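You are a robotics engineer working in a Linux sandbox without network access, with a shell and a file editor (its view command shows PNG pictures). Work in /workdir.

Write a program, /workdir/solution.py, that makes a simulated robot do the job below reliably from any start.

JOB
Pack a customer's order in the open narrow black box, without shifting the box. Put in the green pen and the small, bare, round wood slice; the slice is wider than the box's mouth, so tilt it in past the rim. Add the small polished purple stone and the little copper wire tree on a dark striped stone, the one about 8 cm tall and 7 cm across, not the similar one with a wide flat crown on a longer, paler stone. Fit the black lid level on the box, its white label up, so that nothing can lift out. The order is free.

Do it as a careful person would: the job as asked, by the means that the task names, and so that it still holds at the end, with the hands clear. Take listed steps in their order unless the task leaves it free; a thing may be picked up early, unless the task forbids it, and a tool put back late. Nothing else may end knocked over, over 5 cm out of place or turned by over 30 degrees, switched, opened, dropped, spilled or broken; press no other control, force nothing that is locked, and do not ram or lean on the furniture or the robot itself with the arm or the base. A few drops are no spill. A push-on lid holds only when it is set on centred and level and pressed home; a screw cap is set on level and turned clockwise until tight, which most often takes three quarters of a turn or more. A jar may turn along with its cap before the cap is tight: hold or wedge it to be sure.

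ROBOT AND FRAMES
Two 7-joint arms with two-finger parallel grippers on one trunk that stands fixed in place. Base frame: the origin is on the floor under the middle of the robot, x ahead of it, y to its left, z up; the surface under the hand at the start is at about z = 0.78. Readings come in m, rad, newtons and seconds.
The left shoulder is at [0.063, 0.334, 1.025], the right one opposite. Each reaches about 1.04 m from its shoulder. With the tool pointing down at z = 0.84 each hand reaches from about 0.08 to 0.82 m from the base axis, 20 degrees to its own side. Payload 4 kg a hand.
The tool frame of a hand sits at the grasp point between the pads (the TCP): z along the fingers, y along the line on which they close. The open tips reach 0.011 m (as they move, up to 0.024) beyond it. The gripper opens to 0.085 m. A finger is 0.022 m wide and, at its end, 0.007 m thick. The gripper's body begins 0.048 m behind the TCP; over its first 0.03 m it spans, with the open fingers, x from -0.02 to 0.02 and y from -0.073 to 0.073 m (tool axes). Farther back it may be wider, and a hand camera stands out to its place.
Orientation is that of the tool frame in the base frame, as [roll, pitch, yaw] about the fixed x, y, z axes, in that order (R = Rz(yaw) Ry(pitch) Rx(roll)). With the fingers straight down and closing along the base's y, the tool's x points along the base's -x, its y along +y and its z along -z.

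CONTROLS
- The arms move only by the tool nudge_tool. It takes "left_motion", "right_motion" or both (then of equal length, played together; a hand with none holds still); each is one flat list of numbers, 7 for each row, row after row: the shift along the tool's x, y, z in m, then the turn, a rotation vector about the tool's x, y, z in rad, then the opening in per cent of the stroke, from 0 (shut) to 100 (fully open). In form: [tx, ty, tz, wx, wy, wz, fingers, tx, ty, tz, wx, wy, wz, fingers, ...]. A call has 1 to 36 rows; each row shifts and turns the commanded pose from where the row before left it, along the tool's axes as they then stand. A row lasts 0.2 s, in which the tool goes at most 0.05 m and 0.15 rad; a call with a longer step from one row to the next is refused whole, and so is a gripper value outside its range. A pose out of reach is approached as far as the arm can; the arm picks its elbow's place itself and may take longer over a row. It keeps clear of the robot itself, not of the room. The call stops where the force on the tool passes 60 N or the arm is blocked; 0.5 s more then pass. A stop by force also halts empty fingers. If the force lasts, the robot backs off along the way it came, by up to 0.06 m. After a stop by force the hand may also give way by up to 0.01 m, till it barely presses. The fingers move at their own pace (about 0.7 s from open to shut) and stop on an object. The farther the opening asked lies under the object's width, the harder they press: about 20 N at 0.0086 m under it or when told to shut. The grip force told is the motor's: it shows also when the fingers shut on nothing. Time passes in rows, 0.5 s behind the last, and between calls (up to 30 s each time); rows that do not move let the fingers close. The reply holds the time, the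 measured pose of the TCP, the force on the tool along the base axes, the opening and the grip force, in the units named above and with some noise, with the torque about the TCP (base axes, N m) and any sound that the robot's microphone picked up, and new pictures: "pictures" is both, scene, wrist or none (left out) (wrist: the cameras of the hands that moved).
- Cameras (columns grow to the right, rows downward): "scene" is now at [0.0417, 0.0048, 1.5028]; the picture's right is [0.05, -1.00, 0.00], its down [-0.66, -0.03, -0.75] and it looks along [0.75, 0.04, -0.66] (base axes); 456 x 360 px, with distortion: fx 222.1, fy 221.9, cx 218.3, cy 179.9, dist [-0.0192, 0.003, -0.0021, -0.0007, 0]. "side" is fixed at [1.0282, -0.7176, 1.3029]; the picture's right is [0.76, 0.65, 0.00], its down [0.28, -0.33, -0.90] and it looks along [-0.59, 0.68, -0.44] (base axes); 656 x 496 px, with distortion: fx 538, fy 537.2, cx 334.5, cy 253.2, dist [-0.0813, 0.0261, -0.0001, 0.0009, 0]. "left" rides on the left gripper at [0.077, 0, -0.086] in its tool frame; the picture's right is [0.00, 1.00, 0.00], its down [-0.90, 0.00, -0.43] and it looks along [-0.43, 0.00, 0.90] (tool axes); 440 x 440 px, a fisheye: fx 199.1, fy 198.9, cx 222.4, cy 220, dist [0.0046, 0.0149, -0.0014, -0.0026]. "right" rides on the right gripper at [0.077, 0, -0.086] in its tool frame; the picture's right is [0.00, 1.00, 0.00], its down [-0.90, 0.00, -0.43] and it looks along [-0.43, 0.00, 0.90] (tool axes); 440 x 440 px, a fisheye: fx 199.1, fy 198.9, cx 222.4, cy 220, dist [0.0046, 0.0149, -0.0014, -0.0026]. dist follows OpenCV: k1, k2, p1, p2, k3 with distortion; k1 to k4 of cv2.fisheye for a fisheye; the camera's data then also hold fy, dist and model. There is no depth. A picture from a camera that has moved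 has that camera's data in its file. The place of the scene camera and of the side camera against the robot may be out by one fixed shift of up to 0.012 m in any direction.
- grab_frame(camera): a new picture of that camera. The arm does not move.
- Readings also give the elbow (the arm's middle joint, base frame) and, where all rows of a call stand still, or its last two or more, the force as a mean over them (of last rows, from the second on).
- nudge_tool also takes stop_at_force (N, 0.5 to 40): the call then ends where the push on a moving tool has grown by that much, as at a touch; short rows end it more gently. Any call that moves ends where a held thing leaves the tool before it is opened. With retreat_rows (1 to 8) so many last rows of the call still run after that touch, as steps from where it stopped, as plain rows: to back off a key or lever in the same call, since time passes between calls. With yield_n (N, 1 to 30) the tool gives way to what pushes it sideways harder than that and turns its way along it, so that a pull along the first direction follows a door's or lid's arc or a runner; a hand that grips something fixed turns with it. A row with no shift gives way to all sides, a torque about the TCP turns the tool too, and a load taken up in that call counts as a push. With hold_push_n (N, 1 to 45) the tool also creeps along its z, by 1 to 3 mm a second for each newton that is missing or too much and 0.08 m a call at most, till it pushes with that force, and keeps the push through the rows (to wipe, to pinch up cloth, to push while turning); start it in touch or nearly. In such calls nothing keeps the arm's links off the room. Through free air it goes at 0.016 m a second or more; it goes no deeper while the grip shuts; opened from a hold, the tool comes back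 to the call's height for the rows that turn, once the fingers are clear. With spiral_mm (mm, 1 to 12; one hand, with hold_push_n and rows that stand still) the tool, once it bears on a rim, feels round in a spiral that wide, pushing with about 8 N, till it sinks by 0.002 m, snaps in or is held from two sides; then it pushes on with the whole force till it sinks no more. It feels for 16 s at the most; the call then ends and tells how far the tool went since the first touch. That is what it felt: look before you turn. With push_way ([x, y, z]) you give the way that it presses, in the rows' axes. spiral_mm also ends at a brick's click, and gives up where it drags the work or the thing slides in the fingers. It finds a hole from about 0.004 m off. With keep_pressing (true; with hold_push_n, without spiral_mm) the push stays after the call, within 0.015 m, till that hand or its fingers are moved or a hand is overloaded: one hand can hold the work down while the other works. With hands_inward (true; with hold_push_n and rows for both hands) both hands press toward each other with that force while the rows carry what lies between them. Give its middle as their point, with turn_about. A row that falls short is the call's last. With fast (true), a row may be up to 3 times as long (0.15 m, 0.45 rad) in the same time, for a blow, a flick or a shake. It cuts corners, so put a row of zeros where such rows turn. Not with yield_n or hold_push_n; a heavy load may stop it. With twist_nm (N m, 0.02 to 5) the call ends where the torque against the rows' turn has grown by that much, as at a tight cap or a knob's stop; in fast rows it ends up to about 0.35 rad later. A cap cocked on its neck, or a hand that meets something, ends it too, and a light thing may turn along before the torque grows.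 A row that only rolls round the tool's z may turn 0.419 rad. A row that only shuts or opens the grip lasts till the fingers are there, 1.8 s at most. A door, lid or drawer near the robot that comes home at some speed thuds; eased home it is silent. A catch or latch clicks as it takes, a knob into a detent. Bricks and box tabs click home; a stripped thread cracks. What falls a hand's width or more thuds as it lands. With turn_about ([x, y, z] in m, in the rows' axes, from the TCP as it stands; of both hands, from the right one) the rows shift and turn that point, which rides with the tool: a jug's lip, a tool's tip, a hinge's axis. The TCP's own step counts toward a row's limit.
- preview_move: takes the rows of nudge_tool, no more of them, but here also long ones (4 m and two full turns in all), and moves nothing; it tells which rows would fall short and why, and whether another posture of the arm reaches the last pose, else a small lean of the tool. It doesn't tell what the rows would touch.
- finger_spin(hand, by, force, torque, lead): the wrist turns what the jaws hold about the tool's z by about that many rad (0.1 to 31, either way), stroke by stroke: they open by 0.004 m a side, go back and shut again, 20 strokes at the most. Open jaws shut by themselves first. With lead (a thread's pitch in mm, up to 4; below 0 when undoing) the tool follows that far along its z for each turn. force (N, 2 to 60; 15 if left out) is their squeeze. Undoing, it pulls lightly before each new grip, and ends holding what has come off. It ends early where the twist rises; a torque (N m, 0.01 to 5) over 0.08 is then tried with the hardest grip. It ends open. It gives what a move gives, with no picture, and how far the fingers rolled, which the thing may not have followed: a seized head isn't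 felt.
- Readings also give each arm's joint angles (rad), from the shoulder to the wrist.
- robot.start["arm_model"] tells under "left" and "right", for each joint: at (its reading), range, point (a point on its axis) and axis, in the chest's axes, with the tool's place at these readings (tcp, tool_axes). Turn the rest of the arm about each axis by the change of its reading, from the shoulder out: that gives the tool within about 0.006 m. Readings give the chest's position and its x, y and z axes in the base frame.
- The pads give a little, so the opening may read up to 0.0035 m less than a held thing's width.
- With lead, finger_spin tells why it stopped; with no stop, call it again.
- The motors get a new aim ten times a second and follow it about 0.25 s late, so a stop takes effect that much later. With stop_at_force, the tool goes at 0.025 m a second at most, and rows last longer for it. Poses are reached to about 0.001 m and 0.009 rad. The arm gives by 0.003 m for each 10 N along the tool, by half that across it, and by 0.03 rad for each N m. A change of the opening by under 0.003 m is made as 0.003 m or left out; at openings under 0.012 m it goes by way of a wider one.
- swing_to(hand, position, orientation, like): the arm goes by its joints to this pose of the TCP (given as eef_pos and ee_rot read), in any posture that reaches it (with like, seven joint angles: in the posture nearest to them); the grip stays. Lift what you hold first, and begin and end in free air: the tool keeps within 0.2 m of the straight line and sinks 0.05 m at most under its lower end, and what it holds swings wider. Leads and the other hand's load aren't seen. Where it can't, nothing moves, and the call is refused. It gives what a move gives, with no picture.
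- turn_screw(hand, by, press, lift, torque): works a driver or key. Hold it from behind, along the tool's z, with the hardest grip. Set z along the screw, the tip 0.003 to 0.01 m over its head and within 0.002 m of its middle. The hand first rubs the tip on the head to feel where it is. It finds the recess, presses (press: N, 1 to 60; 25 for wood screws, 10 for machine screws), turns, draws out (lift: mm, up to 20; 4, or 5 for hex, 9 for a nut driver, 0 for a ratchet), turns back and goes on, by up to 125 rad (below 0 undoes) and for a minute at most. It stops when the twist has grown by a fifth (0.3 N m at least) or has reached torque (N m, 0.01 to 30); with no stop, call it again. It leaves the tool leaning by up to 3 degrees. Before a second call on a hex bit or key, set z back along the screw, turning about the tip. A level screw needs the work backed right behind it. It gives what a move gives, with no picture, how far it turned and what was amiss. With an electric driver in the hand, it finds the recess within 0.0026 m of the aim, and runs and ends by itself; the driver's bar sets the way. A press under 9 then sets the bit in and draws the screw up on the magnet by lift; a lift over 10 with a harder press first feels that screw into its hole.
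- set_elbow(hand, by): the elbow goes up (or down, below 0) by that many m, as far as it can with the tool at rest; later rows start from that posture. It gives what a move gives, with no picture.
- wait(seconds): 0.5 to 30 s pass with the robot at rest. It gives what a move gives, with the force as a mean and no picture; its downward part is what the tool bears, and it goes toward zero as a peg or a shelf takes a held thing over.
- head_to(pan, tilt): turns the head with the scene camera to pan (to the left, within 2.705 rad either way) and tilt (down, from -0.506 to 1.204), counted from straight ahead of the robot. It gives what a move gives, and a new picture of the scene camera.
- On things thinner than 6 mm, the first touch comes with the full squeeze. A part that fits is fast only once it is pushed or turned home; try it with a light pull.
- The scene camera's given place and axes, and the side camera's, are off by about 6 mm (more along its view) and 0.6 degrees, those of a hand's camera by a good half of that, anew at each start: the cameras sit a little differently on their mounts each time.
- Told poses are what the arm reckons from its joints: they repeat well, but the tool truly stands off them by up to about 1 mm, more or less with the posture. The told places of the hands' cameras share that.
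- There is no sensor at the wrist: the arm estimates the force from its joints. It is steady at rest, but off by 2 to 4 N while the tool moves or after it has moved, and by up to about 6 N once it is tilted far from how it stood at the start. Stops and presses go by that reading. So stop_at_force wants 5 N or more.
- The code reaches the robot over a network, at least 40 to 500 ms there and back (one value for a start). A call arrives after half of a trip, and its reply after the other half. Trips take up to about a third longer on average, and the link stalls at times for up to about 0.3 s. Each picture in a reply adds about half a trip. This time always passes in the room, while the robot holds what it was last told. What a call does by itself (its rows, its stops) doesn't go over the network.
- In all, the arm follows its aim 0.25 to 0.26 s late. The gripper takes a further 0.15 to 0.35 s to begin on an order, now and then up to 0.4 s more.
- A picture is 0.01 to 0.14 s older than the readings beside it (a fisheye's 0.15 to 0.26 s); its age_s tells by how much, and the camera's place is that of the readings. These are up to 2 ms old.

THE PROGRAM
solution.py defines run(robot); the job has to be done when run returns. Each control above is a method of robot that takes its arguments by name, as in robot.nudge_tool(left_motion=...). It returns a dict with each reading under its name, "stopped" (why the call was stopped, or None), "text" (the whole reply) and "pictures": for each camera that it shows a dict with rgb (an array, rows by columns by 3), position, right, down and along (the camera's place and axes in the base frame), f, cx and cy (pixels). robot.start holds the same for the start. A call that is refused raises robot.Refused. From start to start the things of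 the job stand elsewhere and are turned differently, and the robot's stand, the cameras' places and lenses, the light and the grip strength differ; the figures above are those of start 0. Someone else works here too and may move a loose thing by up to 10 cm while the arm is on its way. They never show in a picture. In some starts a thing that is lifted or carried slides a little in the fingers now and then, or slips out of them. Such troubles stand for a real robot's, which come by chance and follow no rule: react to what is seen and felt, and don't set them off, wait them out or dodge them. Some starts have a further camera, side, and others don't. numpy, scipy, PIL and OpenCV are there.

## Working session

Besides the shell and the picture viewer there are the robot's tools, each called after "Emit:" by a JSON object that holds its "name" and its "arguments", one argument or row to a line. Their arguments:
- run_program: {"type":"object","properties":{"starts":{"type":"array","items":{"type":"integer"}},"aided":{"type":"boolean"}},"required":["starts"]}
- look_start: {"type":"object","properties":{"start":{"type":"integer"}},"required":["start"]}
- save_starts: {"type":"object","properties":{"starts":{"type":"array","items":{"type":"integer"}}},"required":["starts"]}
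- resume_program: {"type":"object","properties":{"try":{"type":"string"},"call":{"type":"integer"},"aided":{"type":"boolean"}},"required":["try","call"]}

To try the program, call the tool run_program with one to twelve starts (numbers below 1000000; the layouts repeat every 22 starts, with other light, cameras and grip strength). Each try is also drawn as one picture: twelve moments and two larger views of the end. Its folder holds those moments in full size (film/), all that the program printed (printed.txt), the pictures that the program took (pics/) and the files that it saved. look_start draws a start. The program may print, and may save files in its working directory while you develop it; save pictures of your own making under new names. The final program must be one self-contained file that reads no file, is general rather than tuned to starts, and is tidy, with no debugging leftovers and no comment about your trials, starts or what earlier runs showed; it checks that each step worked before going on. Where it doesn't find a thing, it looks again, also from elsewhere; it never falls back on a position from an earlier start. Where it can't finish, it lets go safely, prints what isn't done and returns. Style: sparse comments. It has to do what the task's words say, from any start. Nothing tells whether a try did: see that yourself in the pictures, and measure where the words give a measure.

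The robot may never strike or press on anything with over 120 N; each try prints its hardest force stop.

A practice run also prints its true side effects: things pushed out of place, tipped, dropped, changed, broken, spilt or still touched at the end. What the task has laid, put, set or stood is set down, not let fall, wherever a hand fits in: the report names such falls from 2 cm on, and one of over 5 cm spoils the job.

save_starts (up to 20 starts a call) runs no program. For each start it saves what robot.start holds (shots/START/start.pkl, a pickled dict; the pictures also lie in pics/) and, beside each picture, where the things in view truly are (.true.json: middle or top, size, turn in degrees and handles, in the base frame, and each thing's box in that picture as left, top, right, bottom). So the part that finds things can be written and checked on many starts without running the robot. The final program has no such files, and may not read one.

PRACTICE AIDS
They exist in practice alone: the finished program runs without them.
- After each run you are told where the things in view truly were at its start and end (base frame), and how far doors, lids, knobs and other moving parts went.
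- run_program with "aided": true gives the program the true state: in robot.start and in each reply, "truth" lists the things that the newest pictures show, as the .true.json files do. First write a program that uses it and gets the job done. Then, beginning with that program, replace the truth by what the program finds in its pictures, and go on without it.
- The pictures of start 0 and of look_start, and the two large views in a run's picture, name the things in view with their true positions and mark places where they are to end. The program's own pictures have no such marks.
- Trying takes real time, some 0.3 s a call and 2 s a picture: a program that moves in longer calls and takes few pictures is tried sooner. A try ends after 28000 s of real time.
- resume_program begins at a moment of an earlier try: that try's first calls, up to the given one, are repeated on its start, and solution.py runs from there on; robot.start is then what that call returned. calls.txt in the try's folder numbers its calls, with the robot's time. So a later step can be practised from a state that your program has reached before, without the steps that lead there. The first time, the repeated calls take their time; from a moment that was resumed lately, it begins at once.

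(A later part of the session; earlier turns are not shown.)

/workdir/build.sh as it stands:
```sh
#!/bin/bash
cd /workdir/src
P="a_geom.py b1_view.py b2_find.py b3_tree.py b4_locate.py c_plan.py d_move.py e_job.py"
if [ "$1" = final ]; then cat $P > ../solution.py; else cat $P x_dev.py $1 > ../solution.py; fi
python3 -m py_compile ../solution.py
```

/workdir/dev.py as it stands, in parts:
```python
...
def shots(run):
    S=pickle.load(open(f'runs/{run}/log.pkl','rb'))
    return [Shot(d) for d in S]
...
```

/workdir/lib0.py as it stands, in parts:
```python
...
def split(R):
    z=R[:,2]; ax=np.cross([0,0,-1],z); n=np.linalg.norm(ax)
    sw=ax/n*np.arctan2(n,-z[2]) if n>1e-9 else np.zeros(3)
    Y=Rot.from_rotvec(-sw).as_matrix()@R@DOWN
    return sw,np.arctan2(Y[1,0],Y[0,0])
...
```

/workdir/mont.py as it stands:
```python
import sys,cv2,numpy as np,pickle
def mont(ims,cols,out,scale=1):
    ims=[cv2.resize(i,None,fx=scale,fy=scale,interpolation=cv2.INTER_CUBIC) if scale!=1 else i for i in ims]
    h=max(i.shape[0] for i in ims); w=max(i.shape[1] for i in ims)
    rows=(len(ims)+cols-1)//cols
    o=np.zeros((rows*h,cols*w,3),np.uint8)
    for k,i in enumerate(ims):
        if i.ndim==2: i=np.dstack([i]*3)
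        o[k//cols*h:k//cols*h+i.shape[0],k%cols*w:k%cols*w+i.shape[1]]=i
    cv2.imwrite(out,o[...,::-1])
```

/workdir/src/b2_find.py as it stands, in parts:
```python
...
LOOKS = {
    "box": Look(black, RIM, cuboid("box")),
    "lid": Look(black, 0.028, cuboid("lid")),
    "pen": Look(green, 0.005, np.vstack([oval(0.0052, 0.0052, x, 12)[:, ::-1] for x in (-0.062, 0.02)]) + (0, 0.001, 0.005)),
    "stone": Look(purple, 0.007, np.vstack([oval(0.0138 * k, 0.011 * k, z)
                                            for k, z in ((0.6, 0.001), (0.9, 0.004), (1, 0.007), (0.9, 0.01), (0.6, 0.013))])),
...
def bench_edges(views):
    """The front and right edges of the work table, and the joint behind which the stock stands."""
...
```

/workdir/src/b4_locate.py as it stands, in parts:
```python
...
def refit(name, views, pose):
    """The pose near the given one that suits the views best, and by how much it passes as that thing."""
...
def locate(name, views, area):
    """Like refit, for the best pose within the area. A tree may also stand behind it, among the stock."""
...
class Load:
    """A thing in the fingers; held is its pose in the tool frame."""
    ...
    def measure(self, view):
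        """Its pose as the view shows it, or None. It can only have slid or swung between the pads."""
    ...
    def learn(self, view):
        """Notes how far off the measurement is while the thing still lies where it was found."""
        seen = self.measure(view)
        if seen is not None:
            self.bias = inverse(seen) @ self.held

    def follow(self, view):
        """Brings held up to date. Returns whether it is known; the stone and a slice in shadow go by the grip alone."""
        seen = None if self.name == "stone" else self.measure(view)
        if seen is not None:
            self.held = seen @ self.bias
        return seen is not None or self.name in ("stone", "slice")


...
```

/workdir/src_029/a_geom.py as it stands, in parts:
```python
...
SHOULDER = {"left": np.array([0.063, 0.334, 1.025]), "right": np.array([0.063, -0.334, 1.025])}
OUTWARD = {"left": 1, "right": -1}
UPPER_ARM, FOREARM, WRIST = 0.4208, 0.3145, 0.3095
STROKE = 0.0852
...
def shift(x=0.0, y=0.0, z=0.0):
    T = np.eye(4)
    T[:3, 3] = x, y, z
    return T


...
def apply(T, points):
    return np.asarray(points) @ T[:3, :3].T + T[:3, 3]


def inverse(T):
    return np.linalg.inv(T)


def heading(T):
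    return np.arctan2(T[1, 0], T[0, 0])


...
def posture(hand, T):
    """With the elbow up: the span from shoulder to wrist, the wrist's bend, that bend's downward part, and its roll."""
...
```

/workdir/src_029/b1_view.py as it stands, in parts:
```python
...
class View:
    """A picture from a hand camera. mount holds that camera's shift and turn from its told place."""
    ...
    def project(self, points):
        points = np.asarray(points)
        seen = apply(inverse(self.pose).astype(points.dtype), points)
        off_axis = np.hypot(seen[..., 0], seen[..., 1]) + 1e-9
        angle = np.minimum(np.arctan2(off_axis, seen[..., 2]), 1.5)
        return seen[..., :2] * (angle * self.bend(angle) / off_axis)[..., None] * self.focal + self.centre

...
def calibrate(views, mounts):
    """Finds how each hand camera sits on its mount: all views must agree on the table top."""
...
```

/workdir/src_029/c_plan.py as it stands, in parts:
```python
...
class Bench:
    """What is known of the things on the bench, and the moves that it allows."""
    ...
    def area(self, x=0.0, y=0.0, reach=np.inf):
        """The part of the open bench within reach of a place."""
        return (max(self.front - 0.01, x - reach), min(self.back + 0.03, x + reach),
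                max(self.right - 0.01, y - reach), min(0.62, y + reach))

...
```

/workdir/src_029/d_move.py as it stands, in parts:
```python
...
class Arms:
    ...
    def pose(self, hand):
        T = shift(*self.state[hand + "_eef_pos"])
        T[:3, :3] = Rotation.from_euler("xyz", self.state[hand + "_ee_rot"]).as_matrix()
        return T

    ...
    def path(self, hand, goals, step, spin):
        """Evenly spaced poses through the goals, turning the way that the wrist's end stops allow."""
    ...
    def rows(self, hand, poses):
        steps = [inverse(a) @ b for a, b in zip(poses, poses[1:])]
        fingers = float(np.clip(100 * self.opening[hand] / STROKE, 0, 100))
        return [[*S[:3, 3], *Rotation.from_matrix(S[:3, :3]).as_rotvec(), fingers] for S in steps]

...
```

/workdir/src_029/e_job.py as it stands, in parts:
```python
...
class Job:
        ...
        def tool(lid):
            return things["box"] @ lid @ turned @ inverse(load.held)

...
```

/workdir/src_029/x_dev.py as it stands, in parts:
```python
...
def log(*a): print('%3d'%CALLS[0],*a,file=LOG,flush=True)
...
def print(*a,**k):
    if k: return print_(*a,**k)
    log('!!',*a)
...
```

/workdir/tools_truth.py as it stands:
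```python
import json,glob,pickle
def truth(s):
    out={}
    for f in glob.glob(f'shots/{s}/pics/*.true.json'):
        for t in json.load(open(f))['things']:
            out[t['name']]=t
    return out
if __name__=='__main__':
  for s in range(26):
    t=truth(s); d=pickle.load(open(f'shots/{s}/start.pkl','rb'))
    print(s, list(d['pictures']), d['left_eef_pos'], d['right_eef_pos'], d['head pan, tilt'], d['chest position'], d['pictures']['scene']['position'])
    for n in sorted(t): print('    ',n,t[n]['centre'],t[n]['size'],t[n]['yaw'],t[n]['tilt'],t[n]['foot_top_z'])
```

```bash
cd /workdir && ls runs/030_start100; for d in runs/030_start*; do echo "$d: $(cut -c1-90 $d/printed.txt | sed 's/stopped in row [0-9]* ([a-z]* hand): //; s/; the comm.*//' | tr '\n' '|')"; done
```

```text
calls.txt
film
film.png
pics
printed.txt
solution.py
runs/030_start100: pen: the held thing left the tool|stone: the held thing left the tool|slice: the held thing left the tool|lid: the lid does not go on|lid: the lid does not go on|The box was nudged; sliding it back.|The order is packed and the lid is on.|
runs/030_start101: pen: the pen has turned in the fingers|pen: the box is not where it was|pen: the box is not where it was|pen: the box is not where it was|pen: the box is not where it was|pen: the box is not where it was|stone: the box is not where it was|stone: the box is not where it was|stone: the box is not where it was|stone: the stone has moved|stone: the box is not where it was|stone: the box has moved|stone: the stone does not go in|stone: the stone does not go in|stone: the stone does not go in|stone: the stone does not go in|stone: the stone does not go in|stone: the stone does not go in|stone: the stone does not go in|stone: the stone does not go in|stone: the stone does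 not go in|stone: the stone does not go in|slice: the slice does not go in|slice: a pose was out of reach|slice: a pose was out of reach|slice: a pose was out of reach|slice: a pose was out of reach|slice: a pose was out of reach|slice: a pose was out of reach|slice: a pose was out of reach|slice: a pose was out of reach|slice: a pose was out of reach|slice: a pose was out of reach|slice: a pose was out of reach|slice: a pose was out of reach|slice: a pose was out of reach|slice: a pose was out of reach|slice: a pose was out of reach|tree: a pose was out of reach|tree: a pose was out of reach|tree: a pose was out of reach|tree: a pose was out of reach|tree: a pose was out of reach|tree: a pose was out of reach|tree: a pose was out of reach|tree: a pose was out of reach|tree: a pose was out of reach|tree: a pose was out of reach|tree: a pose was out of reach|tree: a pose was out of reach|tree: a pose was out of reach|tree: a pose was out of reach|tree: a pose was out of reach|tree: a pose was out of reach|Not done: pen, stone, slice, tree, lid|
runs/030_start102: The order is packed and the lid is on.|
runs/030_start103: pen: the pen has moved|tree: the held thing left the tool|The order is packed and the lid is on.|
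runs/030_start104: tree: a pose was out of reach|The order is packed and the lid is on.|
runs/030_start105: The order is packed and the lid is on.|
runs/030_start106: pen: the held thing left the tool|stone: the held thing left the tool|slice: the held thing left the tool|tree: the held thing left the tool|The order is packed and the lid is on.|
runs/030_start107: The order is packed and the lid is on.|
runs/030_start108: The order is packed and the lid is on.|
runs/030_start109: The order is packed and the lid is on.|
runs/030_start110: The order is packed and the lid is on.|
runs/030_start111: The order is packed and the lid is on.|
```

```bash
cd /workdir && cp solution.py solution_030.py; sed -n 36,56p runs/030_start101/calls.txt | cut -c1-220; ls runs/030_start101/pics | sed -n 36,60p | tr '\n' ' '; ls runs/030_start101/film | tr '\n' ' '
```

```text
36 83.2 s nudge_tool
37 84.8 s nudge_tool
38 86.0 s nudge_tool
39 87.6 s nudge_tool
40 87.6 s grab_frame
41 89.2 s nudge_tool
42 96.1 s nudge_tool
43 96.2 s grab_frame
44 97.9 s nudge_tool
45 102.0 s nudge_tool
46 105.4 s nudge_tool
47 106.8 s nudge_tool
48 108.9 s nudge_tool
49 111.1 s nudge_tool
50 112.5 s nudge_tool
51 113.9 s nudge_tool
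52 119.2 s nudge_tool
53 124.8 s nudge_tool
54 124.9 s grab_frame
55 125.0 s grab_frame
56 127.8 s nudge_tool
027_right.png 029_left.json 029_left.png 030_right.json 030_right.png 033_left.json 033_left.png 034_right.json 034_right.png 040_left.json 040_left.png 043_left.json 043_left.png 049_left.json 049_left.png 053_left.json 053_left.png 067_left.json 067_left.png 068_right.json 068_right.png 071_left.json 071_left.png 072_right.json 072_right.png 00_0s.png 01_80s.png 02_128s.png 03_218s.png 04_356s.png 05_498s.png 06_790s.png 07_1041s.png 08_1296s.png 09_1595s.png 10_1870s.png 11_2292s.png 
```

View /workdir/runs/030_start101/film.png

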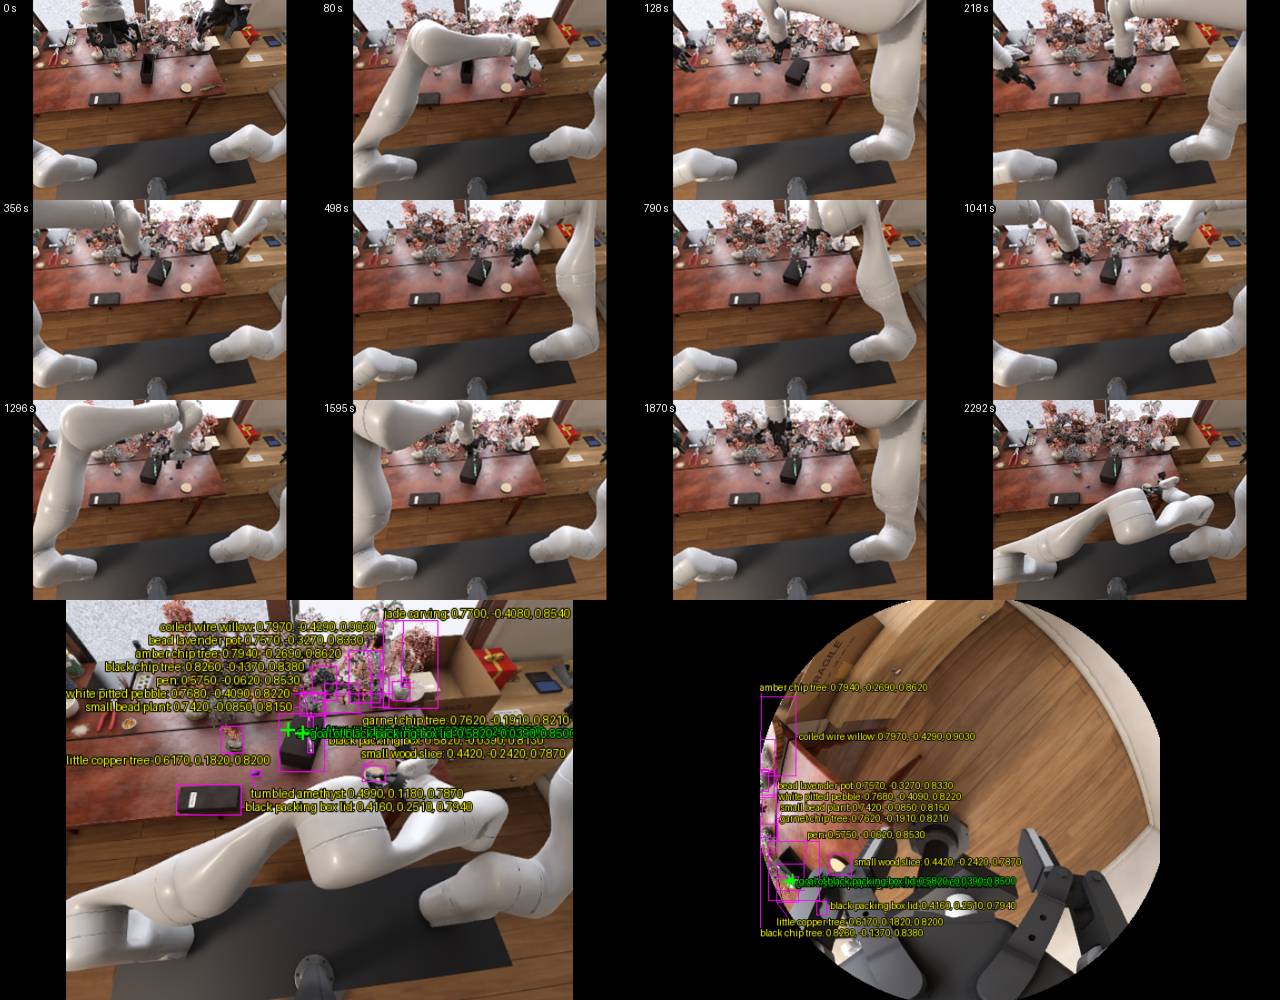

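```bash
cd /workdir && python3 - <<'E'
from mont import mont
import cv2,glob,numpy as np
from PIL import Image
fs=[f'runs/030_start101/pics/{n}_left.png' for n in ('040','043','049','053')]
mont([np.array(Image.open(f).convert('RGB')) for f in fs],4,'v/a.png')
E
cat > src/x_look.py <<'E'

def _run(robot):
    for h in ('left',):
        x=robot.grab_frame(camera=h); log({k:x[k] for k in x if k.startswith(h)}); log(TRUTH.get('pen'),TRUTH.get('box'))
        SHOTS.append(dict(x['pictures'][h],state={k:x[k] for k in x if k.startswith(h)},truth=dict(TRUTH)))
E
./build.sh x_look.py
```

```text
(no output)
```

View /workdir/v/a.png

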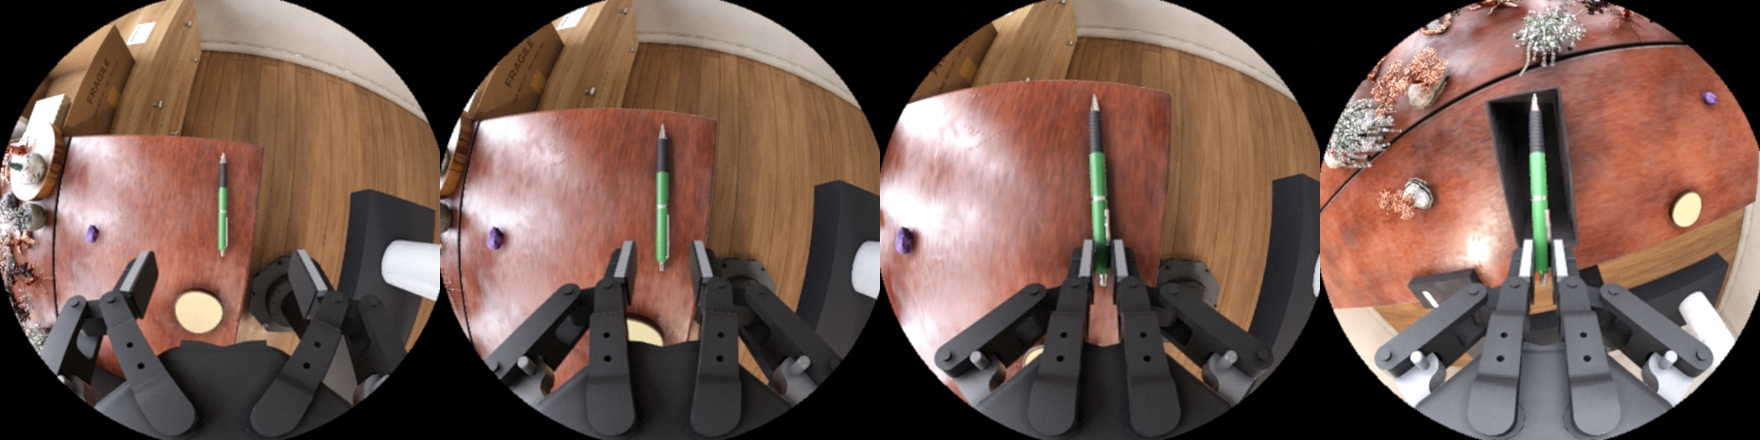

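Emit:
{"name": "resume_program", "arguments": {
  "try": "030_start101",
  "call": 42,
  "aided": true
}}

```text
start 101: the program ran to its end; ended at 96 s after 1 calls; force stops 0; side effects: pen is still touched; picture: runs/031_start101/film.png
truly, at the start (base frame, m): pen middle [0.427, -0.39, 0.785], turned -83.0 degrees; black packing box middle [0.586, -0.017, 0.828], turned 80.0 degrees; small wood slice middle [0.442, -0.237, 0.787], turned -23.0 degrees; little copper tree middle [0.617, 0.182, 0.82], turned 29.0 degrees; tumbled amethyst middle [0.62, -0.319, 0.787], turned 75.0 degrees; black packing box lid middle [0.416, 0.251, 0.794], turned 176.0 degrees
truly, at the end (base frame, m): pen middle [0.596, -0.025, 0.927], turned -16.0 degrees; black packing box middle [0.586, -0.017, 0.828], turned 80.0 degrees; small wood slice middle [0.442, -0.237, 0.787], turned -23.0 degrees; little copper tree middle [0.617, 0.182, 0.82], turned 29.0 degrees; tumbled amethyst middle [0.62, -0.319, 0.787], turned 75.0 degrees; black packing box lid middle [0.416, 0.251, 0.794], turned 176.0 degrees; small bead plant middle [0.742, -0.085, 0.815], turned -90.0 degrees; flat copper tree middle [0.758, 0.089, 0.821], turned -90.0 degrees; garnet chip tree middle [0.762, -0.191, 0.821], turned -90.0 degrees; black chip tree middle [0.826, -0.137, 0.838], turned -90.0 degrees; bronze bead tree middle [0.848, -0.037, 0.82], turned -90.0 degrees; trailing bead plant middle [0.753, 0.203, 0.837], turned -90.0 degrees; lime bead wisteria middle [0.862, 0.056, 0.85], turned -90.0 degrees; amber chip tree middle [0.794, -0.269, 0.862], turned -90.0 degrees; mixed chip tree middle [0.86, 0.183, 0.843], turned -90.0 degrees; gold wire tree middle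 [0.913, -0.088, 0.87], turned -90.0 degrees
```

```bash
cd /workdir && cut -c1-700 runs/031_start101/log.txt; cat runs/030_start101/pics/049_left.json | tr -d ' \n' | cut -c1-700; echo; ls runs/030_start101/pics | head -44 | grep png | tr '\n' ' '
```

```text
  1 {}
  1 {'name': 'pen', 'centre': [0.596, -0.025, 0.927], 'size': [0.142, 0.012, 0.01], 'yaw': -16.0, 'tilt': 29, 'foot_top_z': [0.891, 0.964], 'call': 1} {'name': 'black packing box', 'centre': [0.586, -0.017, 0.828], 'size': [0.067, 0.162, 0.097], 'yaw': 80.0, 'tilt': 0, 'foot_top_z': [0.78, 0.877], 'call': 1}
{"position":[0.426,-0.3648,0.9175],"right":[-0.9916,-0.1294,0.002],"down":[-0.1295,0.9916,-0.0091],"along":[-0.0007,-0.0094,-1.0],"f":199.1,"cx":222.4,"cy":220.0,"fy":198.9,"dist":[0.0046,0.0149,-0.0014,-0.0026],"model":"fisheye","age_s":0.235}

000_left.png 000_right.png 000_scene.png 000_side.png 004_left.png 005_right.png 007_left.png 008_right.png 011_left.png 012_right.png 014_left.png 015_right.png 019_left.png 020_right.png 022_left.png 023_right.png 026_left.png 027_right.png 029_left.png 030_right.png 033_left.png 034_right.png 
```

```bash
cd /workdir && cat >> dev.py <<'E'
import json
from PIL import Image
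def _cam_in_tool():
    d=shots('029_start32')[0]; return inverse(d['tool'])@d['view'].told
def pic_views(run,gaps={},cal=True):
    C=_cam_in_tool(); m={h:np.zeros(6) for h in SHOULDER}; V={}
    for f in sorted(glob.glob(f'runs/{run}/pics/*.json')):
        n,h=os.path.basename(f)[:-5].split('_'); n=int(n)
        if n==0 or h not in m: continue
        p=json.load(open(f)); p['rgb']=np.array(Image.open(f[:-4]+'png').convert('RGB'))
        v=View(p,None,gaps.get(n,STROKE),m[h]); v.tool=v.told@inverse(C); V[n]=v
    if cal: calibrate([V[k] for k in sorted(V)[:18]],m)
    return V
E
cat > t40.py <<'E'
from dev import *
V=pic_views('030_start101',{43:0.035,49:0.0105,53:0.0105}); ks=sorted(V); print(ks[16:26])
S=[V[k] for k in ks[:18]]; b=Bench(*bench_edges(S)); P,m=locate('pen',S,b.area()); P,m=refit('pen',[V[40]],P); P,m=refit('pen',[V[43]],P); print(P[:3,3],np.degrees(heading(P)),m)
held=inverse(V[49].tool)@P; L=Load('pen',held)
def d(T): D=inverse(held)@T; return (D[:3,3]*1000).round(1),np.degrees(Rotation.from_matrix(D[:3,:3]).as_rotvec()).round(1)
_f=fit
def fit(*a):
    m,q=_f(*a); print('    ',(m*1000).round(1),round(q,2)); return m,q
s=L.measure(V[49]); print('learn',d(s)); L.learn(V[49]); L.follow(V[53]); print('follow',d(L.held))
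ims=[]
for k,T in ((49,held),(49,s),(53,held),(53,L.held@inverse(L.bias))):
    v=V[k]; im=cv2.resize(v.rgb[80:320,160:290].astype(np.uint8),None,fx=3,fy=3,interpolation=cv2.INTER_CUBIC)
    for p in v.project(apply(v.tool@T,LOOKS['pen'].corners)): cv2.circle(im,tuple(((p+.5-(160,80))*3).astype(int)),1,(255,0,255),-1)
    ims.append(im)
mont(ims,4,'v/a.png')
E
python3 t40.py
```

```text
[33, 34, 40, 43, 49, 53, 67, 68, 71, 72]
[ 0.42725925 -0.38957873  0.78      ] -82.60154240427374 0.28127939149168724
learn (array([0.3, 3.6, 1. ]), array([-1.1, -1.2,  2.4]))
follow (array([-4. , -0.5, 21.7]), array([  0.6, -27.3,  -1.1]))
```

View /workdir/v/a.png

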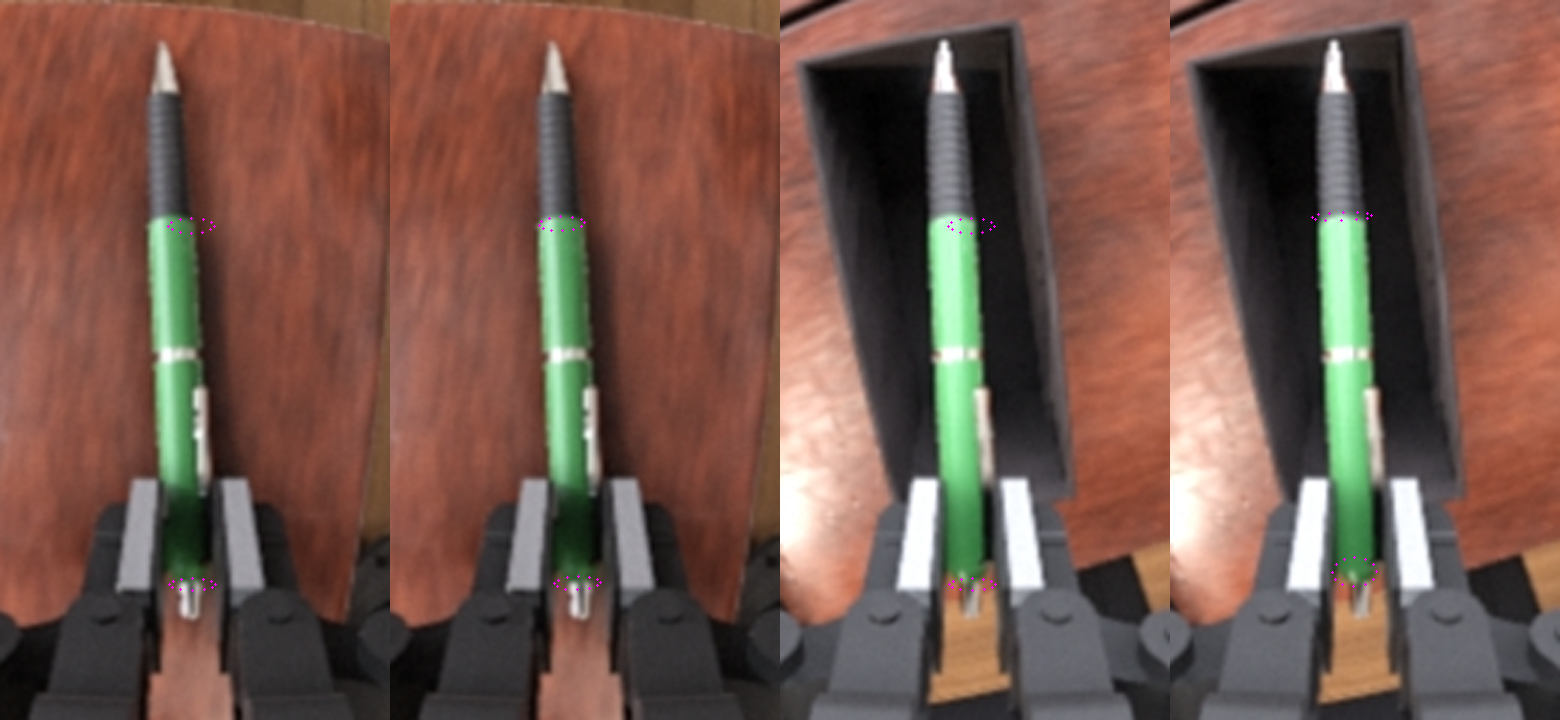

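```bash
cd /workdir && grep -h "inhand" runs/02[2-9]_start*/log.txt | grep TRUE | python3 -c "
import sys,re,numpy as np,collections
R=collections.defaultdict(list)
for l in sys.stdin:
    m=re.search(r'inhand (\w+) (\w+) q (\S+) gap \S+ slid (\[.*?\]) (\d+)° TRUE slide (\[.*?\]) tilt (\d+)/(\d+)',l)
    if m: R[m[1]].append((eval(m[4]),int(m[5]),eval(m[6]),int(m[7])-int(m[8]),m[2],m[3]))
for k,v in R.items():
    if k=='stone': continue
    print(k,len(v))
    for r in v:
        if np.abs(r[0]).max()>4 or np.abs(r[2]).max()>3 or r[1]>5 or (abs(r[3])>4 and k!='slice') or r[4]=='False': print('   est',r[0],r[1],'true',r[2],r[3],r[4],r[5])
"
```

```text
pen 56
   est [4, 0, -9] 12 true [-1, -1, 0] 1 True 0.69
   est [-1, 1, 5] 8 true [1, 2, -1] 96 True 0.86
   est [-1, 0, 2] 1 true [1, -1, 0] 5 True 0.84
   est [-1, 0, 5] 8 true [-4, -1, 4] 6 True 0.89
   est [0, 0, 0] 0 true [0, 0, -1] 6 True 0.87
   est [-1, -1, 2] 2 true [-2, 2, -1] 126 True 0.89
   est [-1, 0, 0] 1 true [0, 0, -1] 31 True 0.89
slice 62
   est [-1, 0, 1] 7 true [0, 0, -1] 0 True 0.71
   est [2, 1, -4] 12 true [0, 0, 2] 1 True 0.53
   est [2, 1, -1] 9 true [0, -1, -1] 0 True 0.50
   est [-4, 0, 3] 6 true [-4, 0, 4] 0 True 0.72
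   est [1, -1, -5] 20 true [-1, 2, 2] 0 True 0.53
   est [3, -3, -8] 13 true [-1, 1, 1] 0 True 0.57
   est [4, 0, -5] 2 true [2, 0, 1] -1 True 0.77
   est [0, 0, -6] 0 true [-1, 0, -3] 4 True 0.74
   est [8, 5, -13] 17 true [0, -1, 1] -1 True 0.43
   est [10, 5, -15] 18 true [0, -1, 0] -2 True 0.64
   est [4, 1, -1] 6 true [1, 0, 1] 0 True 0.78
   est [2, -2, -6] 0 true [0, 1, 0] 1 True 0.49
   est [0, 0, 0] 0 true [-1, 0, -1] 0 False 0.38
   est [4, 0, 0] 0 true [2, 1, 4] 1 True 0.62
   est [0, 0, -7] 0 true [-3, 1, -1] 0 True 0.59
   est [0, 0, -9] 0 true [-4, 1, -2] -2 True 0.59
   est [0, -2, -7] 0 true [-3, -2, -2] -2 True 0.68
   est [5, 0, -5] 0 true [1, 0, 2] -1 True 0.77
   est [5, 0, -5] 0 true [2, 0, 2] -1 True 0.77
tree 52
   est [2, 1, 0] 6 true [0, 1, 1] 0 True 0.85
   est [2, 0, 0] 6 true [-1, -1, 1] -2 True 0.83
   est [2, 0, -1] 7 true [0, 0, 1] 0 True 0.81
   est [2, 0, 0] 6 true [1, 0, 0] 0 True 0.84
   est [2, 0, -3] 6 true [-1, 1, -1] 0 True 0.77
lid 257
   est [0, -1, 7] 0 true [0, 0, 5] 0 True 0.09
   est [0, 1, 12] 0 true [0, 0, 6] 1 True 0.84
   est [1, 1, 12] 0 true [0, -1, 5] 0 True 0.91
   est [1, 2, 12] 0 true [0, 0, 5] 0 True 0.84
   est [1, 1, 12] 0 true [0, 0, 5] 1 True 0.90
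   est [1, 1, 12] 0 true [0, 0, 5] 1 True 0.87
   est [-2, 0, 9] 0 true [-1, 1, 3] 0 True 0.88
   est [-1, 0, 9] 0 true [-1, 0, 2] 0 True 0.92
   est [-1, 0, 8] 1 true [-1, 1, 2] 0 True 0.90
   est [-1, 0, 8] 2 true [-2, 0, 2] 0 True 0.88
   est [-1, 0, 7] 2 true [-2, 0, 2] -1 True 0.89
   est [-1, 0, 8] 3 true [-2, 0, 2] -2 True 0.93
   est [0, 1, 7] 0 true [-1, 0, 1] 0 True 0.87
   est [0, 1, 7] 0 true [-1, 0, 0] 0 True 0.87
   est [0, 1, 7] 0 true [-1, 0, 1] 0 True 0.89
   est [0, 1, 7] 0 true [-1, 1, 0] 0 True 0.85
   est [0, 1, 7] 0 true [0, 0, 1] 0 True 0.90
   est [0, 1, 7] 0 true [-1, 0, 1] 0 True 0.86
   est [-1, 0, 7] 1 true [-1, 1, 1] 0 True 0.90
   est [-1, 0, 6] 1 true [-1, 0, 1] 0 True 0.91
   est [-1, 0, 6] 1 true [0, 1, 1] 0 True 0.89
   est [0, 0, 6] 2 true [-1, 0, 0] -1 True 0.91
   est [0, 0, 7] 2 true [-1, 0, 1] -1 True 0.92
   est [-1, 0, 10] 1 true [-1, 0, 3] -1 True 0.90
   est [0, 1, 11] 1 true [-1, 0, 4] 0 True 0.88
   est [-1, 1, 11] 1 true [-1, 0, 4] -1 True 0.86
   est [0, 1, 11] 1 true [-1, 0, 4] -1 True 0.88
   est [-1, 1, 10] 1 true [-1, 0, 3] -1 True 0.84
   est [-1, 1, 10] 1 true [-1, 0, 4] -1 True 0.87
   est [-1, 2, 10] 1 true [-1, 1, 4] -1 True 0.88
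   est [-1, 0, 7] 0 true [-1, 0, 1] 0 True 0.92
   est [-1, 0, 6] 1 true [-1, 0, 0] 0 True 0.92
   est [-1, 0, 6] 1 true [-2, 0, 0] 0 True 0.91
   est [-1, 0, 6] 1 true [-1, 0, 0] -1 True 0.92
   est [-1, 0, 6] 1 true [-1, 0, 0] 0 True 0.91
   est [-1, 0, 6] 1 true [-1, 0, 0] -1 True 0.92
   est [-1, 1, 6] 0 true [-2, 0, 1] 0 True 0.39
   est [-1, 1, 6] 0 true [-2, 0, 1] 0 True 0.51
   est [-1, 1, 6] 0 true [-1, 0, 1] 0 True 0.42
   est [-1, 2, 6] 0 true [-2, 0, 0] 0 True 0.40
   est [-2, 1, 6] 0 true [-2, 0, 0] 0 True 0.42
   est [-2, 1, 6] 0 true [-2, -1, 0] 0 True 0.44
   est [-1, 0, 9] 1 true [-1, 0, 0] 0 True 0.89
   est [-1, 0, 9] 1 true [-1, 0, 0] 0 True 0.92
   est [-1, 0, 8] 0 true [-1, 0, 0] 0 True 0.90
   est [-1, 0, 9] 1 true [-1, 0, 0] 0 True 0.93
   est [0, 0, 9] 0 true [-1, 0, 0] 0 True 0.89
   est [-1, 0, 9] 1 true [-1, 0, 0] -1 True 0.91
   est [1, 0, 5] 0 true [0, 0, 1] 0 True 0.59
   est [1, 1, 5] 0 true [0, 1, 1] 1 True 0.52
   est [1, 1, 11] 0 true [0, 0, 7] 0 True 0.64
   est [1, 1, 11] 0 true [0, 0, 7] 1 True 0.61
   est [0, 1, 11] 0 true [0, 0, 7] 0 True 0.46
   est [0, 1, 11] 0 true [-1, 0, 7] 0 True 0.49
   est [1, 1, 11] 0 true [0, 0, 7] 0 True 0.65
   est [2, 0, 0] 3 true [-1, 0, 7] 0 True 0.77
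   est [0, 1, 10] 2 true [-1, 1, 7] -1 True 0.70
   est [0, 2, 6] 4 true [-1, 0, 6] -2 True 0.70
   est [-1, 1, 10] 3 true [-1, 0, 7] -2 True 0.62
   est [0, 1, 10] 3 true [-1, 1, 6] -3 True 0.61
   est [1, 1, 5] 5 true [-1, 1, 6] -2 True 0.66
   est [2, 1, -5] 4 true [0, 0, 1] 1 True 0.62
   est [0, 1, 5] 2 true [-1, 0, 1] -1 True 0.92
   est [0, 1, 5] 2 true [0, 1, 1] -2 True 0.77
   est [0, 1, 6] 2 true [-1, 1, 4] -2 True 0.66
   est [0, 1, 5] 0 true [-1, 0, 0] 1 True 0.95
   est [0, 0, 5] 0 true [0, 0, 0] 0 True 0.95
   est [-4, 1, 18] 0 true [-4, 0, 10] 0 True 0.93
   est [0, 0, 8] 0 true [1, 0, 6] 0 True 0.82
   est [0, 0, 6] 1 true [1, 0, 5] 0 True 0.94
   est [1, 0, 6] 1 true [0, 0, 1] 0 True 0.93
   est [1, 0, 6] 1 true [0, 0, 1] 0 True 0.89
   est [1, 0, 6] 1 true [0, 0, 1] 0 True 0.88
   est [1, 0, 6] 2 true [0, -1, 1] -1 True 0.89
   est [1, 0, 6] 1 true [0, 0, 1] -1 True 0.85
   est [1, 1, 6] 2 true [1, 0, 1] -1 True 0.89
   est [1, 0, 5] 1 true [0, 0, 1] 0 True 0.82
   est [1, 0, 5] 1 true [1, 0, 1] 0 True 0.81
   est [0, 0, 5] 0 true [-1, 0, 1] 0 True 0.82
   est [-1, 0, 5] 0 true [-1, 0, 1] 0 True 0.81
   est [0, 1, 5] 0 true [-1, 0, 1] 0 True 0.81
   est [0, 1, 5] 0 true [-1, 0, 1] 0 True 0.82
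   est [0, 1, 5] 0 true [-1, 0, 1] -1 True 0.80
   est [-1, 0, 5] 1 true [-2, 0, 0] 0 True 0.85
   est [1, 1, 5] 0 true [1, 0, 0] 1 True 0.41
   est [0, 0, 0] 0 true [-1, 0, 2] 0 False 0.24
   est [-1, 0, 5] 1 true [-1, 0, 2] 1 True 0.33
   est [-1, 0, 5] 1 true [-1, 0, 2] 0 True 0.77
   est [-1, 0, 5] 1 true [-1, 0, 1] -1 True 0.78
   est [-1, 0, 5] 1 true [-2, 0, 1] -1 True 0.76
   est [-1, 0, 5] 1 true [-1, 0, 2] -1 True 0.63
   est [1, 1, 5] 0 true [1, 1, 1] 1 True 0.82
   est [1, 1, 5] 0 true [1, 0, 1] 0 True 0.82
   est [1, 1, 5] 0 true [1, 1, 1] 0 True 0.83
   est [0, 1, 10] 0 true [2, 0, 5] 0 True 0.82
   est [1, 1, 9] 0 true [1, 1, 5] 0 True 0.81
   est [1, 1, 9] 1 true [2, 1, 5] 0 True 0.82
   est [0, 0, 5] 0 true [-1, 0, 0] 0 True 0.34
   est [-1, 0, 5] 0 true [-1, 0, 0] 0 True 0.77
   est [-1, 0, 5] 0 true [-1, 0, 0] 0 True 0.62
   est [-1, 0, 5] 0 true [-1, 0, 0] 0 True 0.77
   est [-1, 0, 5] 0 true [-1, 0, 0] 0 True 0.77
   est [0, 0, 5] 1 true [-1, 0, -1] -1 True 0.57
   est [1, 1, 5] 0 true [1, 0, 0] 0 True 0.82
   est [1, 1, 5] 0 true [1, 0, 0] 0 True 0.81
   est [0, 0, 9] 0 true [0, 0, 4] 0 True 0.78
   est [0, 0, 15] 0 true [-1, 0, 10] 0 True 0.78
   est [0, 0, 15] 0 true [-1, 0, 9] 0 True 0.80
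   est [0, 0, 15] 0 true [-1, 0, 9] 1 True 0.81
   est [0, 0, 15] 0 true [-1, -1, 9] 1 True 0.81
   est [0, 0, 15] 1 true [-1, 0, 12] -1 True 0.77
   est [-1, 1, 6] 0 true [0, 0, 1] 0 True 0.81
   est [-1, 1, 6] 0 true [0, 0, 1] 0 True 0.81
   est [-1, 1, 6] 0 true [0, 0, 1] 1 True 0.81
   est [-1, 1, 6] 0 true [0, 0, 1] 1 True 0.81
   est [-1, 1, 6] 0 true [0, 0, 1] 1 True 0.82
   est [-1, 1, 10] 0 true [0, 0, 5] 0 True 0.82
   est [9, 1, -2] 4 true [-1, 0, 5] 0 True 0.18
   est [9, 1, -2] 4 true [-1, 1, 5] -1 False 0.05
   est [6, 0, -5] 4 true [-2, 0, 1] 0 True 0.19
   est [5, 0, 4] 2 true [-1, 0, 1] -2 True 0.01
   est [5, 0, 4] 2 true [-1, 0, 0] -2 True 0.10
   est [6, 0, 4] 2 true [-1, 0, 1] -1 True 0.26
   est [6, 0, 3] 2 true [-1, 0, 0] -2 True 0.10
   est [0, 0, 5] 1 true [-2, 0, 4] 1 True 0.79
   est [0, -1, 3] 1 true [-2, 0, 4] 0 True 0.82
   est [1, 0, 7] 3 true [-1, 0, 9] 3 True 0.95
   est [0, 0, 7] 4 true [-1, 0, 9] -4 True 0.97
   est [0, 0, 12] 0 true [0, 0, 13] 0 True 0.37
   est [-1, 0, 11] 0 true [-1, 0, 12] 0 True 0.82
   est [1, 1, -4] 3 true [4, 0, -5] 0 True 0.84
   est [0, 0, 7] 0 true [0, 0, 7] 0 True 0.92
   est [-1, 1, 6] 0 true [-1, 0, 6] 0 True 0.93
   est [-1, 0, 11] 0 true [0, 0, 11] 0 True 0.82
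   est [-1, 0, 9] 0 true [-1, -1, 10] 0 True 0.86
   est [0, 0, 4] 0 true [0, 0, 4] 0 True 0.87
   est [0, 0, 2] 0 true [1, 0, 4] 0 True 0.92
```

```bash
cd /workdir && tail -130 runs/030_start101/calls.txt | awk '{print $1,$2,$4}' | sed 's/nudge_tool/n/; s/grab_frame/g/' | head -60 | tr '\n' ';'; echo; grep -n "set_elbow\|swing" runs/030_start101/calls.txt | awk '{print $1,$4}' | head -8 | tr '\n' ';'; echo; grep -n "set_elbow\|swing" runs/030_start104/calls.txt runs/030_start100/calls.txt
```

```text
1043 2131.6 n;1044 2131.7 g;1045 2131.8 g;1046 2135.2 n;1047 2135.2 g;1048 2135.3 g;1049 2141.2 n;1050 2155.7 n;1051 2155.7 g;1052 2160.2 n;1053 2160.2 g;1054 2162.9 n;1055 2164.2 n;1056 2166.2 n;1057 2166.3 g;1058 2167.8 n;1059 2173.4 n;1060 2175.3 set_elbow;1061 2175.4 g;1062 2178.9 n;1063 2182.1 n;1064 2182.2 g;1065 2185.7 n;1066 2188.9 n;1067 2189.0 g;1068 2192.9 n;1069 2196.3 n;1070 2197.7 n;1071 2203.4 n;1072 2205.5 n;1073 2206.8 n;1074 2208.8 n;1075 2210.0 n;1076 2210.8 n;1077 2211.8 n;1078 2212.6 n;1079 2213.3 n;1080 2214.3 n;1081 2215.1 n;1082 2215.9 n;1083 2216.8 n;1084 2217.6 n;1085 2218.4 n;1086 2219.3 n;1087 2220.1 n;1088 2221.0 n;1089 2222.0 n;1090 2222.8 n;1091 2223.5 n;1092 2224.5 n;1093 2225.3 n;1094 2226.1 n;1095 2227.0 n;1096 2227.8 n;1097 2228.6 n;1098 2229.6 n;1099 2230.4 n;1100 2231.1 n;1101 2232.1 n;1102 2232.9 n;
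2:2 set_elbow;15:15 set_elbow;128:128 set_elbow;312:312 set_elbow;408:408 set_elbow;936:936 set_elbow;1060:1060 set_elbow;
runs/030_start104/calls.txt:49:49 126.8 s set_elbow
runs/030_start104/calls.txt:67:67 178.0 s set_elbow
runs/030_start104/calls.txt:95:95 247.3 s set_elbow
runs/030_start100/calls.txt:14:14 18.1 s set_elbow
runs/030_start100/calls.txt:83:83 169.6 s set_elbow
runs/030_start100/calls.txt:149:149 313.6 s set_elbow
runs/030_start100/calls.txt:217:217 448.0 s set_elbow
runs/030_start100/calls.txt:351:351 694.2 s set_elbow
```

```bash
cd /workdir && cat > src/x_look.py <<'E'

def _run(robot):
    x=robot.wait(seconds=0.5); a=Arms(robot); a.state=x
    for h in SHOULDER:
        T=a.pose(h); log(h,np.round(T[:3,3],3),'z',np.round(T[:3,2],2),'posture',np.round(posture(h,T),2),np.round(x[h+'_joint angles'],2),x[h+'_finger_gap'],x[h+'_gripper_force'],x[h+'_elbow'])
    for h in SHOULDER:
        T=a.pose(h); r=robot.preview_move(**{h+'_motion':[float(v) for v in a.rows(h,[T,shift(z=0.09)@T])[0]]}); log(h,r['text'][:400])
E
./build.sh x_look.py; sed -n 108,124p runs/030_start104/calls.txt | tr '\n' ';'; echo;  sed -n 90,107p runs/030_start104/calls.txt | tr '\n' ';'
```

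```text
108 277.7 s grab_frame;109 280.6 s nudge_tool;110 280.8 s grab_frame;111 281.0 s grab_frame;112 283.9 s nudge_tool;113 284.1 s grab_frame;114 284.3 s grab_frame;115 287.2 s nudge_tool;116 287.3 s grab_frame;117 287.6 s grab_frame;118 291.1 s nudge_tool;119 291.2 s grab_frame;120 291.4 s grab_frame;121 293.8 s nudge_tool;122 293.9 s grab_frame;123 294.2 s grab_frame;124 297.5 s nudge_tool;
90 231.5 s nudge_tool;91 232.9 s nudge_tool;92 237.4 s nudge_tool;93 238.8 s nudge_tool;94 245.2 s nudge_tool;95 247.3 s set_elbow;96 248.8 s nudge_tool;97 250.4 s nudge_tool;98 254.5 s nudge_tool;99 258.2 s nudge_tool;100 259.9 s nudge_tool;101 261.9 s nudge_tool;102 264.0 s nudge_tool;103 265.4 s nudge_tool;104 266.8 s nudge_tool;105 271.7 s nudge_tool;106 277.4 s nudge_tool;107 277.5 s grab_frame;
```

Emit:
{"name": "resume_program", "arguments": {
  "try": "030_start101",
  "call": 1076
}}

```text
start 101: the program ran to its end; ended at 2212 s after 2 calls; force stops 0; side effects: box black tipped; box black was pushed out of place; picture: runs/032_start101/film.png
truly, at the start (base frame, m): pen middle [0.427, -0.39, 0.785], turned -83.0 degrees; black packing box middle [0.586, -0.017, 0.828], turned 80.0 degrees; small wood slice middle [0.442, -0.237, 0.787], turned -23.0 degrees; little copper tree middle [0.617, 0.182, 0.82], turned 29.0 degrees; tumbled amethyst middle [0.62, -0.319, 0.787], turned 75.0 degrees; black packing box lid middle [0.416, 0.251, 0.794], turned 176.0 degrees
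truly, at the end (base frame, m): pen middle [0.575, -0.062, 0.853], turned -4.0 degrees; black packing box middle [0.582, -0.039, 0.813], turned -106.0 degrees; small wood slice middle [0.442, -0.242, 0.787], turned -23.0 degrees; little copper tree middle [0.617, 0.182, 0.82], turned 29.0 degrees; tumbled amethyst middle [0.499, 0.118, 0.787], turned 89.0 degrees; black packing box lid middle [0.416, 0.251, 0.794], turned 176.0 degrees; garnet chip tree middle [0.762, -0.191, 0.821], turned -90.0 degrees; bead lavender pot middle [0.757, -0.327, 0.833], turned -90.0 degrees; small bead plant middle [0.742, -0.085, 0.815], turned -90.0 degrees; amber chip tree middle [0.794, -0.269, 0.862], turned -90.0 degrees; jade carving middle [0.77, -0.408, 0.854], turned -90.0 degrees; white pitted pebble middle [0.768, -0.409, 0.822], turned -90.0 degrees; black chip tree middle [0.826, -0.137, 0.838], turned -90.0 degrees; coiled wire willow middle [0.797, -0.429, 0.903], turned -90.0 degrees
CRASH
```

```bash
cd /workdir && cut -c1-600 runs/032_start101/log.txt
```

```text
  1 left [ 0.412 -0.249  0.864] z [ 0.79  0.21 -0.57] posture [0.66 1.35 0.54 1.08] [ 1.44  1.14  0.1   0.97  0.91  1.3  -2.04] 0.0848 0.1 [0.114, -0.0479, 1.2009]
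  1 right [ 0.36  -0.68   0.999] z [ 0.  0. -1.] posture [0.54 1.23 0.94 3.14] [-0.37  0.46  0.77  1.53 -0.34  1.29  0.32] 0.0851 0.1 [0.237, -0.4048, 1.3988]
  2 Traceback (most recent call last):
  File "solution.py", line 1733, in run
    try: _run(Spy(robot))
         ~~~~^^^^^^^^^^^^
  File "solution.py", line 1755, in _run
    T=a.pose(h); r=robot.preview_move(**{h+'_motion':[float(v) for v in a.rows(h,[T,shift(z=0.09)@T])[0]]}); log(h,r['text'][:400])
                   ~~~~~~~~~~~~~~~~~~^^^^^^^^^^^^^^^^^^^^^^^^^^^^^^^^^^^^^^^^^^^^^^^^^^^^^^^^^^^^^^^^^^^^^^
  File "solution.py", line 1675, in f
    trace(n,k,x)
    ~~~~~^^^^^^^
  File "solution.py", line 1664, in trace
    if m: o.append('%s rows %d f%.1f pos %s gap %.4f grip %.1f F %s q %s'%(h[0],len(m)//7,m[-1]*0.852,x[h+'_eef_pos'],x[h+'_finger_gap'],x[h+'_gripper_force'],x[h+'_wrist_force'],np.round(x[h+'_joint angles'],2).tolist()))
                                                                                                      ~^^^^^^^^^^^^^^
KeyError: 'left_eef_pos'
```

```bash
cd /workdir && cat > src/x_look.py <<'E'

def _run(robot):
    x=robot.wait(seconds=0.5); a=Arms(robot); a.state=x
    for h in SHOULDER:
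        T=a.pose(h); log(h,np.round(T[:3,3],3),'z',np.round(T[:3,2],2),'wrist',np.round(apply(T,(0,0,-WRIST)),2),'posture',np.round(posture(h,T),2),np.round(x[h+'_joint angles'],2),x[h+'_finger_gap'],x[h+'_elbow'])
    log(robot.start['text'][:300])
    for h in SHOULDER:
        T=a.pose(h); r=robot.r.preview_move(**{h+'_motion':[float(v) for v in a.rows(h,[T,shift(z=0.05)@T])[0]]}); log(h,r['text'][:400])
E
./build.sh x_look.py; cat > t41.py <<'E'
from dev import *
W=[]
for p in glob.glob('runs/02[2-9]_start*/log.pkl'):
    if '028' in p: continue
    for d in pickle.load(open(p,'rb')):
        if d['by']!='survey' and 'tool' in d:
            w=apply(d['tool'],(0,0,-WRIST)); W.append((w[0],w[1]*OUTWARD[d['cam']],w[2]))
W=np.array(W)
for lo in np.arange(-0.4,0.6,0.1):
    s=W[(W[:,1]>=lo)&(W[:,1]<lo+0.1)]
    if len(s): print('%.1f'%lo,len(s),np.sort(s[:,0])[:6].round(2))
E
python3 t41.py
```

```text
-0.4 27 [0.17 0.17 0.17 0.17 0.17 0.17]
-0.3 161 [0.23 0.23 0.23 0.24 0.24 0.24]
-0.2 92 [0.27 0.27 0.27 0.27 0.27 0.27]
-0.1 292 [0.28 0.28 0.28 0.31 0.31 0.31]
-0.0 645 [0.34 0.36 0.36 0.36 0.36 0.36]
0.1 282 [0.36 0.37 0.37 0.37 0.37 0.37]
0.2 176 [0.43 0.43 0.43 0.43 0.43 0.43]
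0.3 163 [0.43 0.43 0.43 0.43 0.43 0.43]
0.4 50 [0.45 0.46 0.46 0.46 0.46 0.46]
0.5 6 [0.55 0.55 0.55 0.61 0.61 0.61]
```

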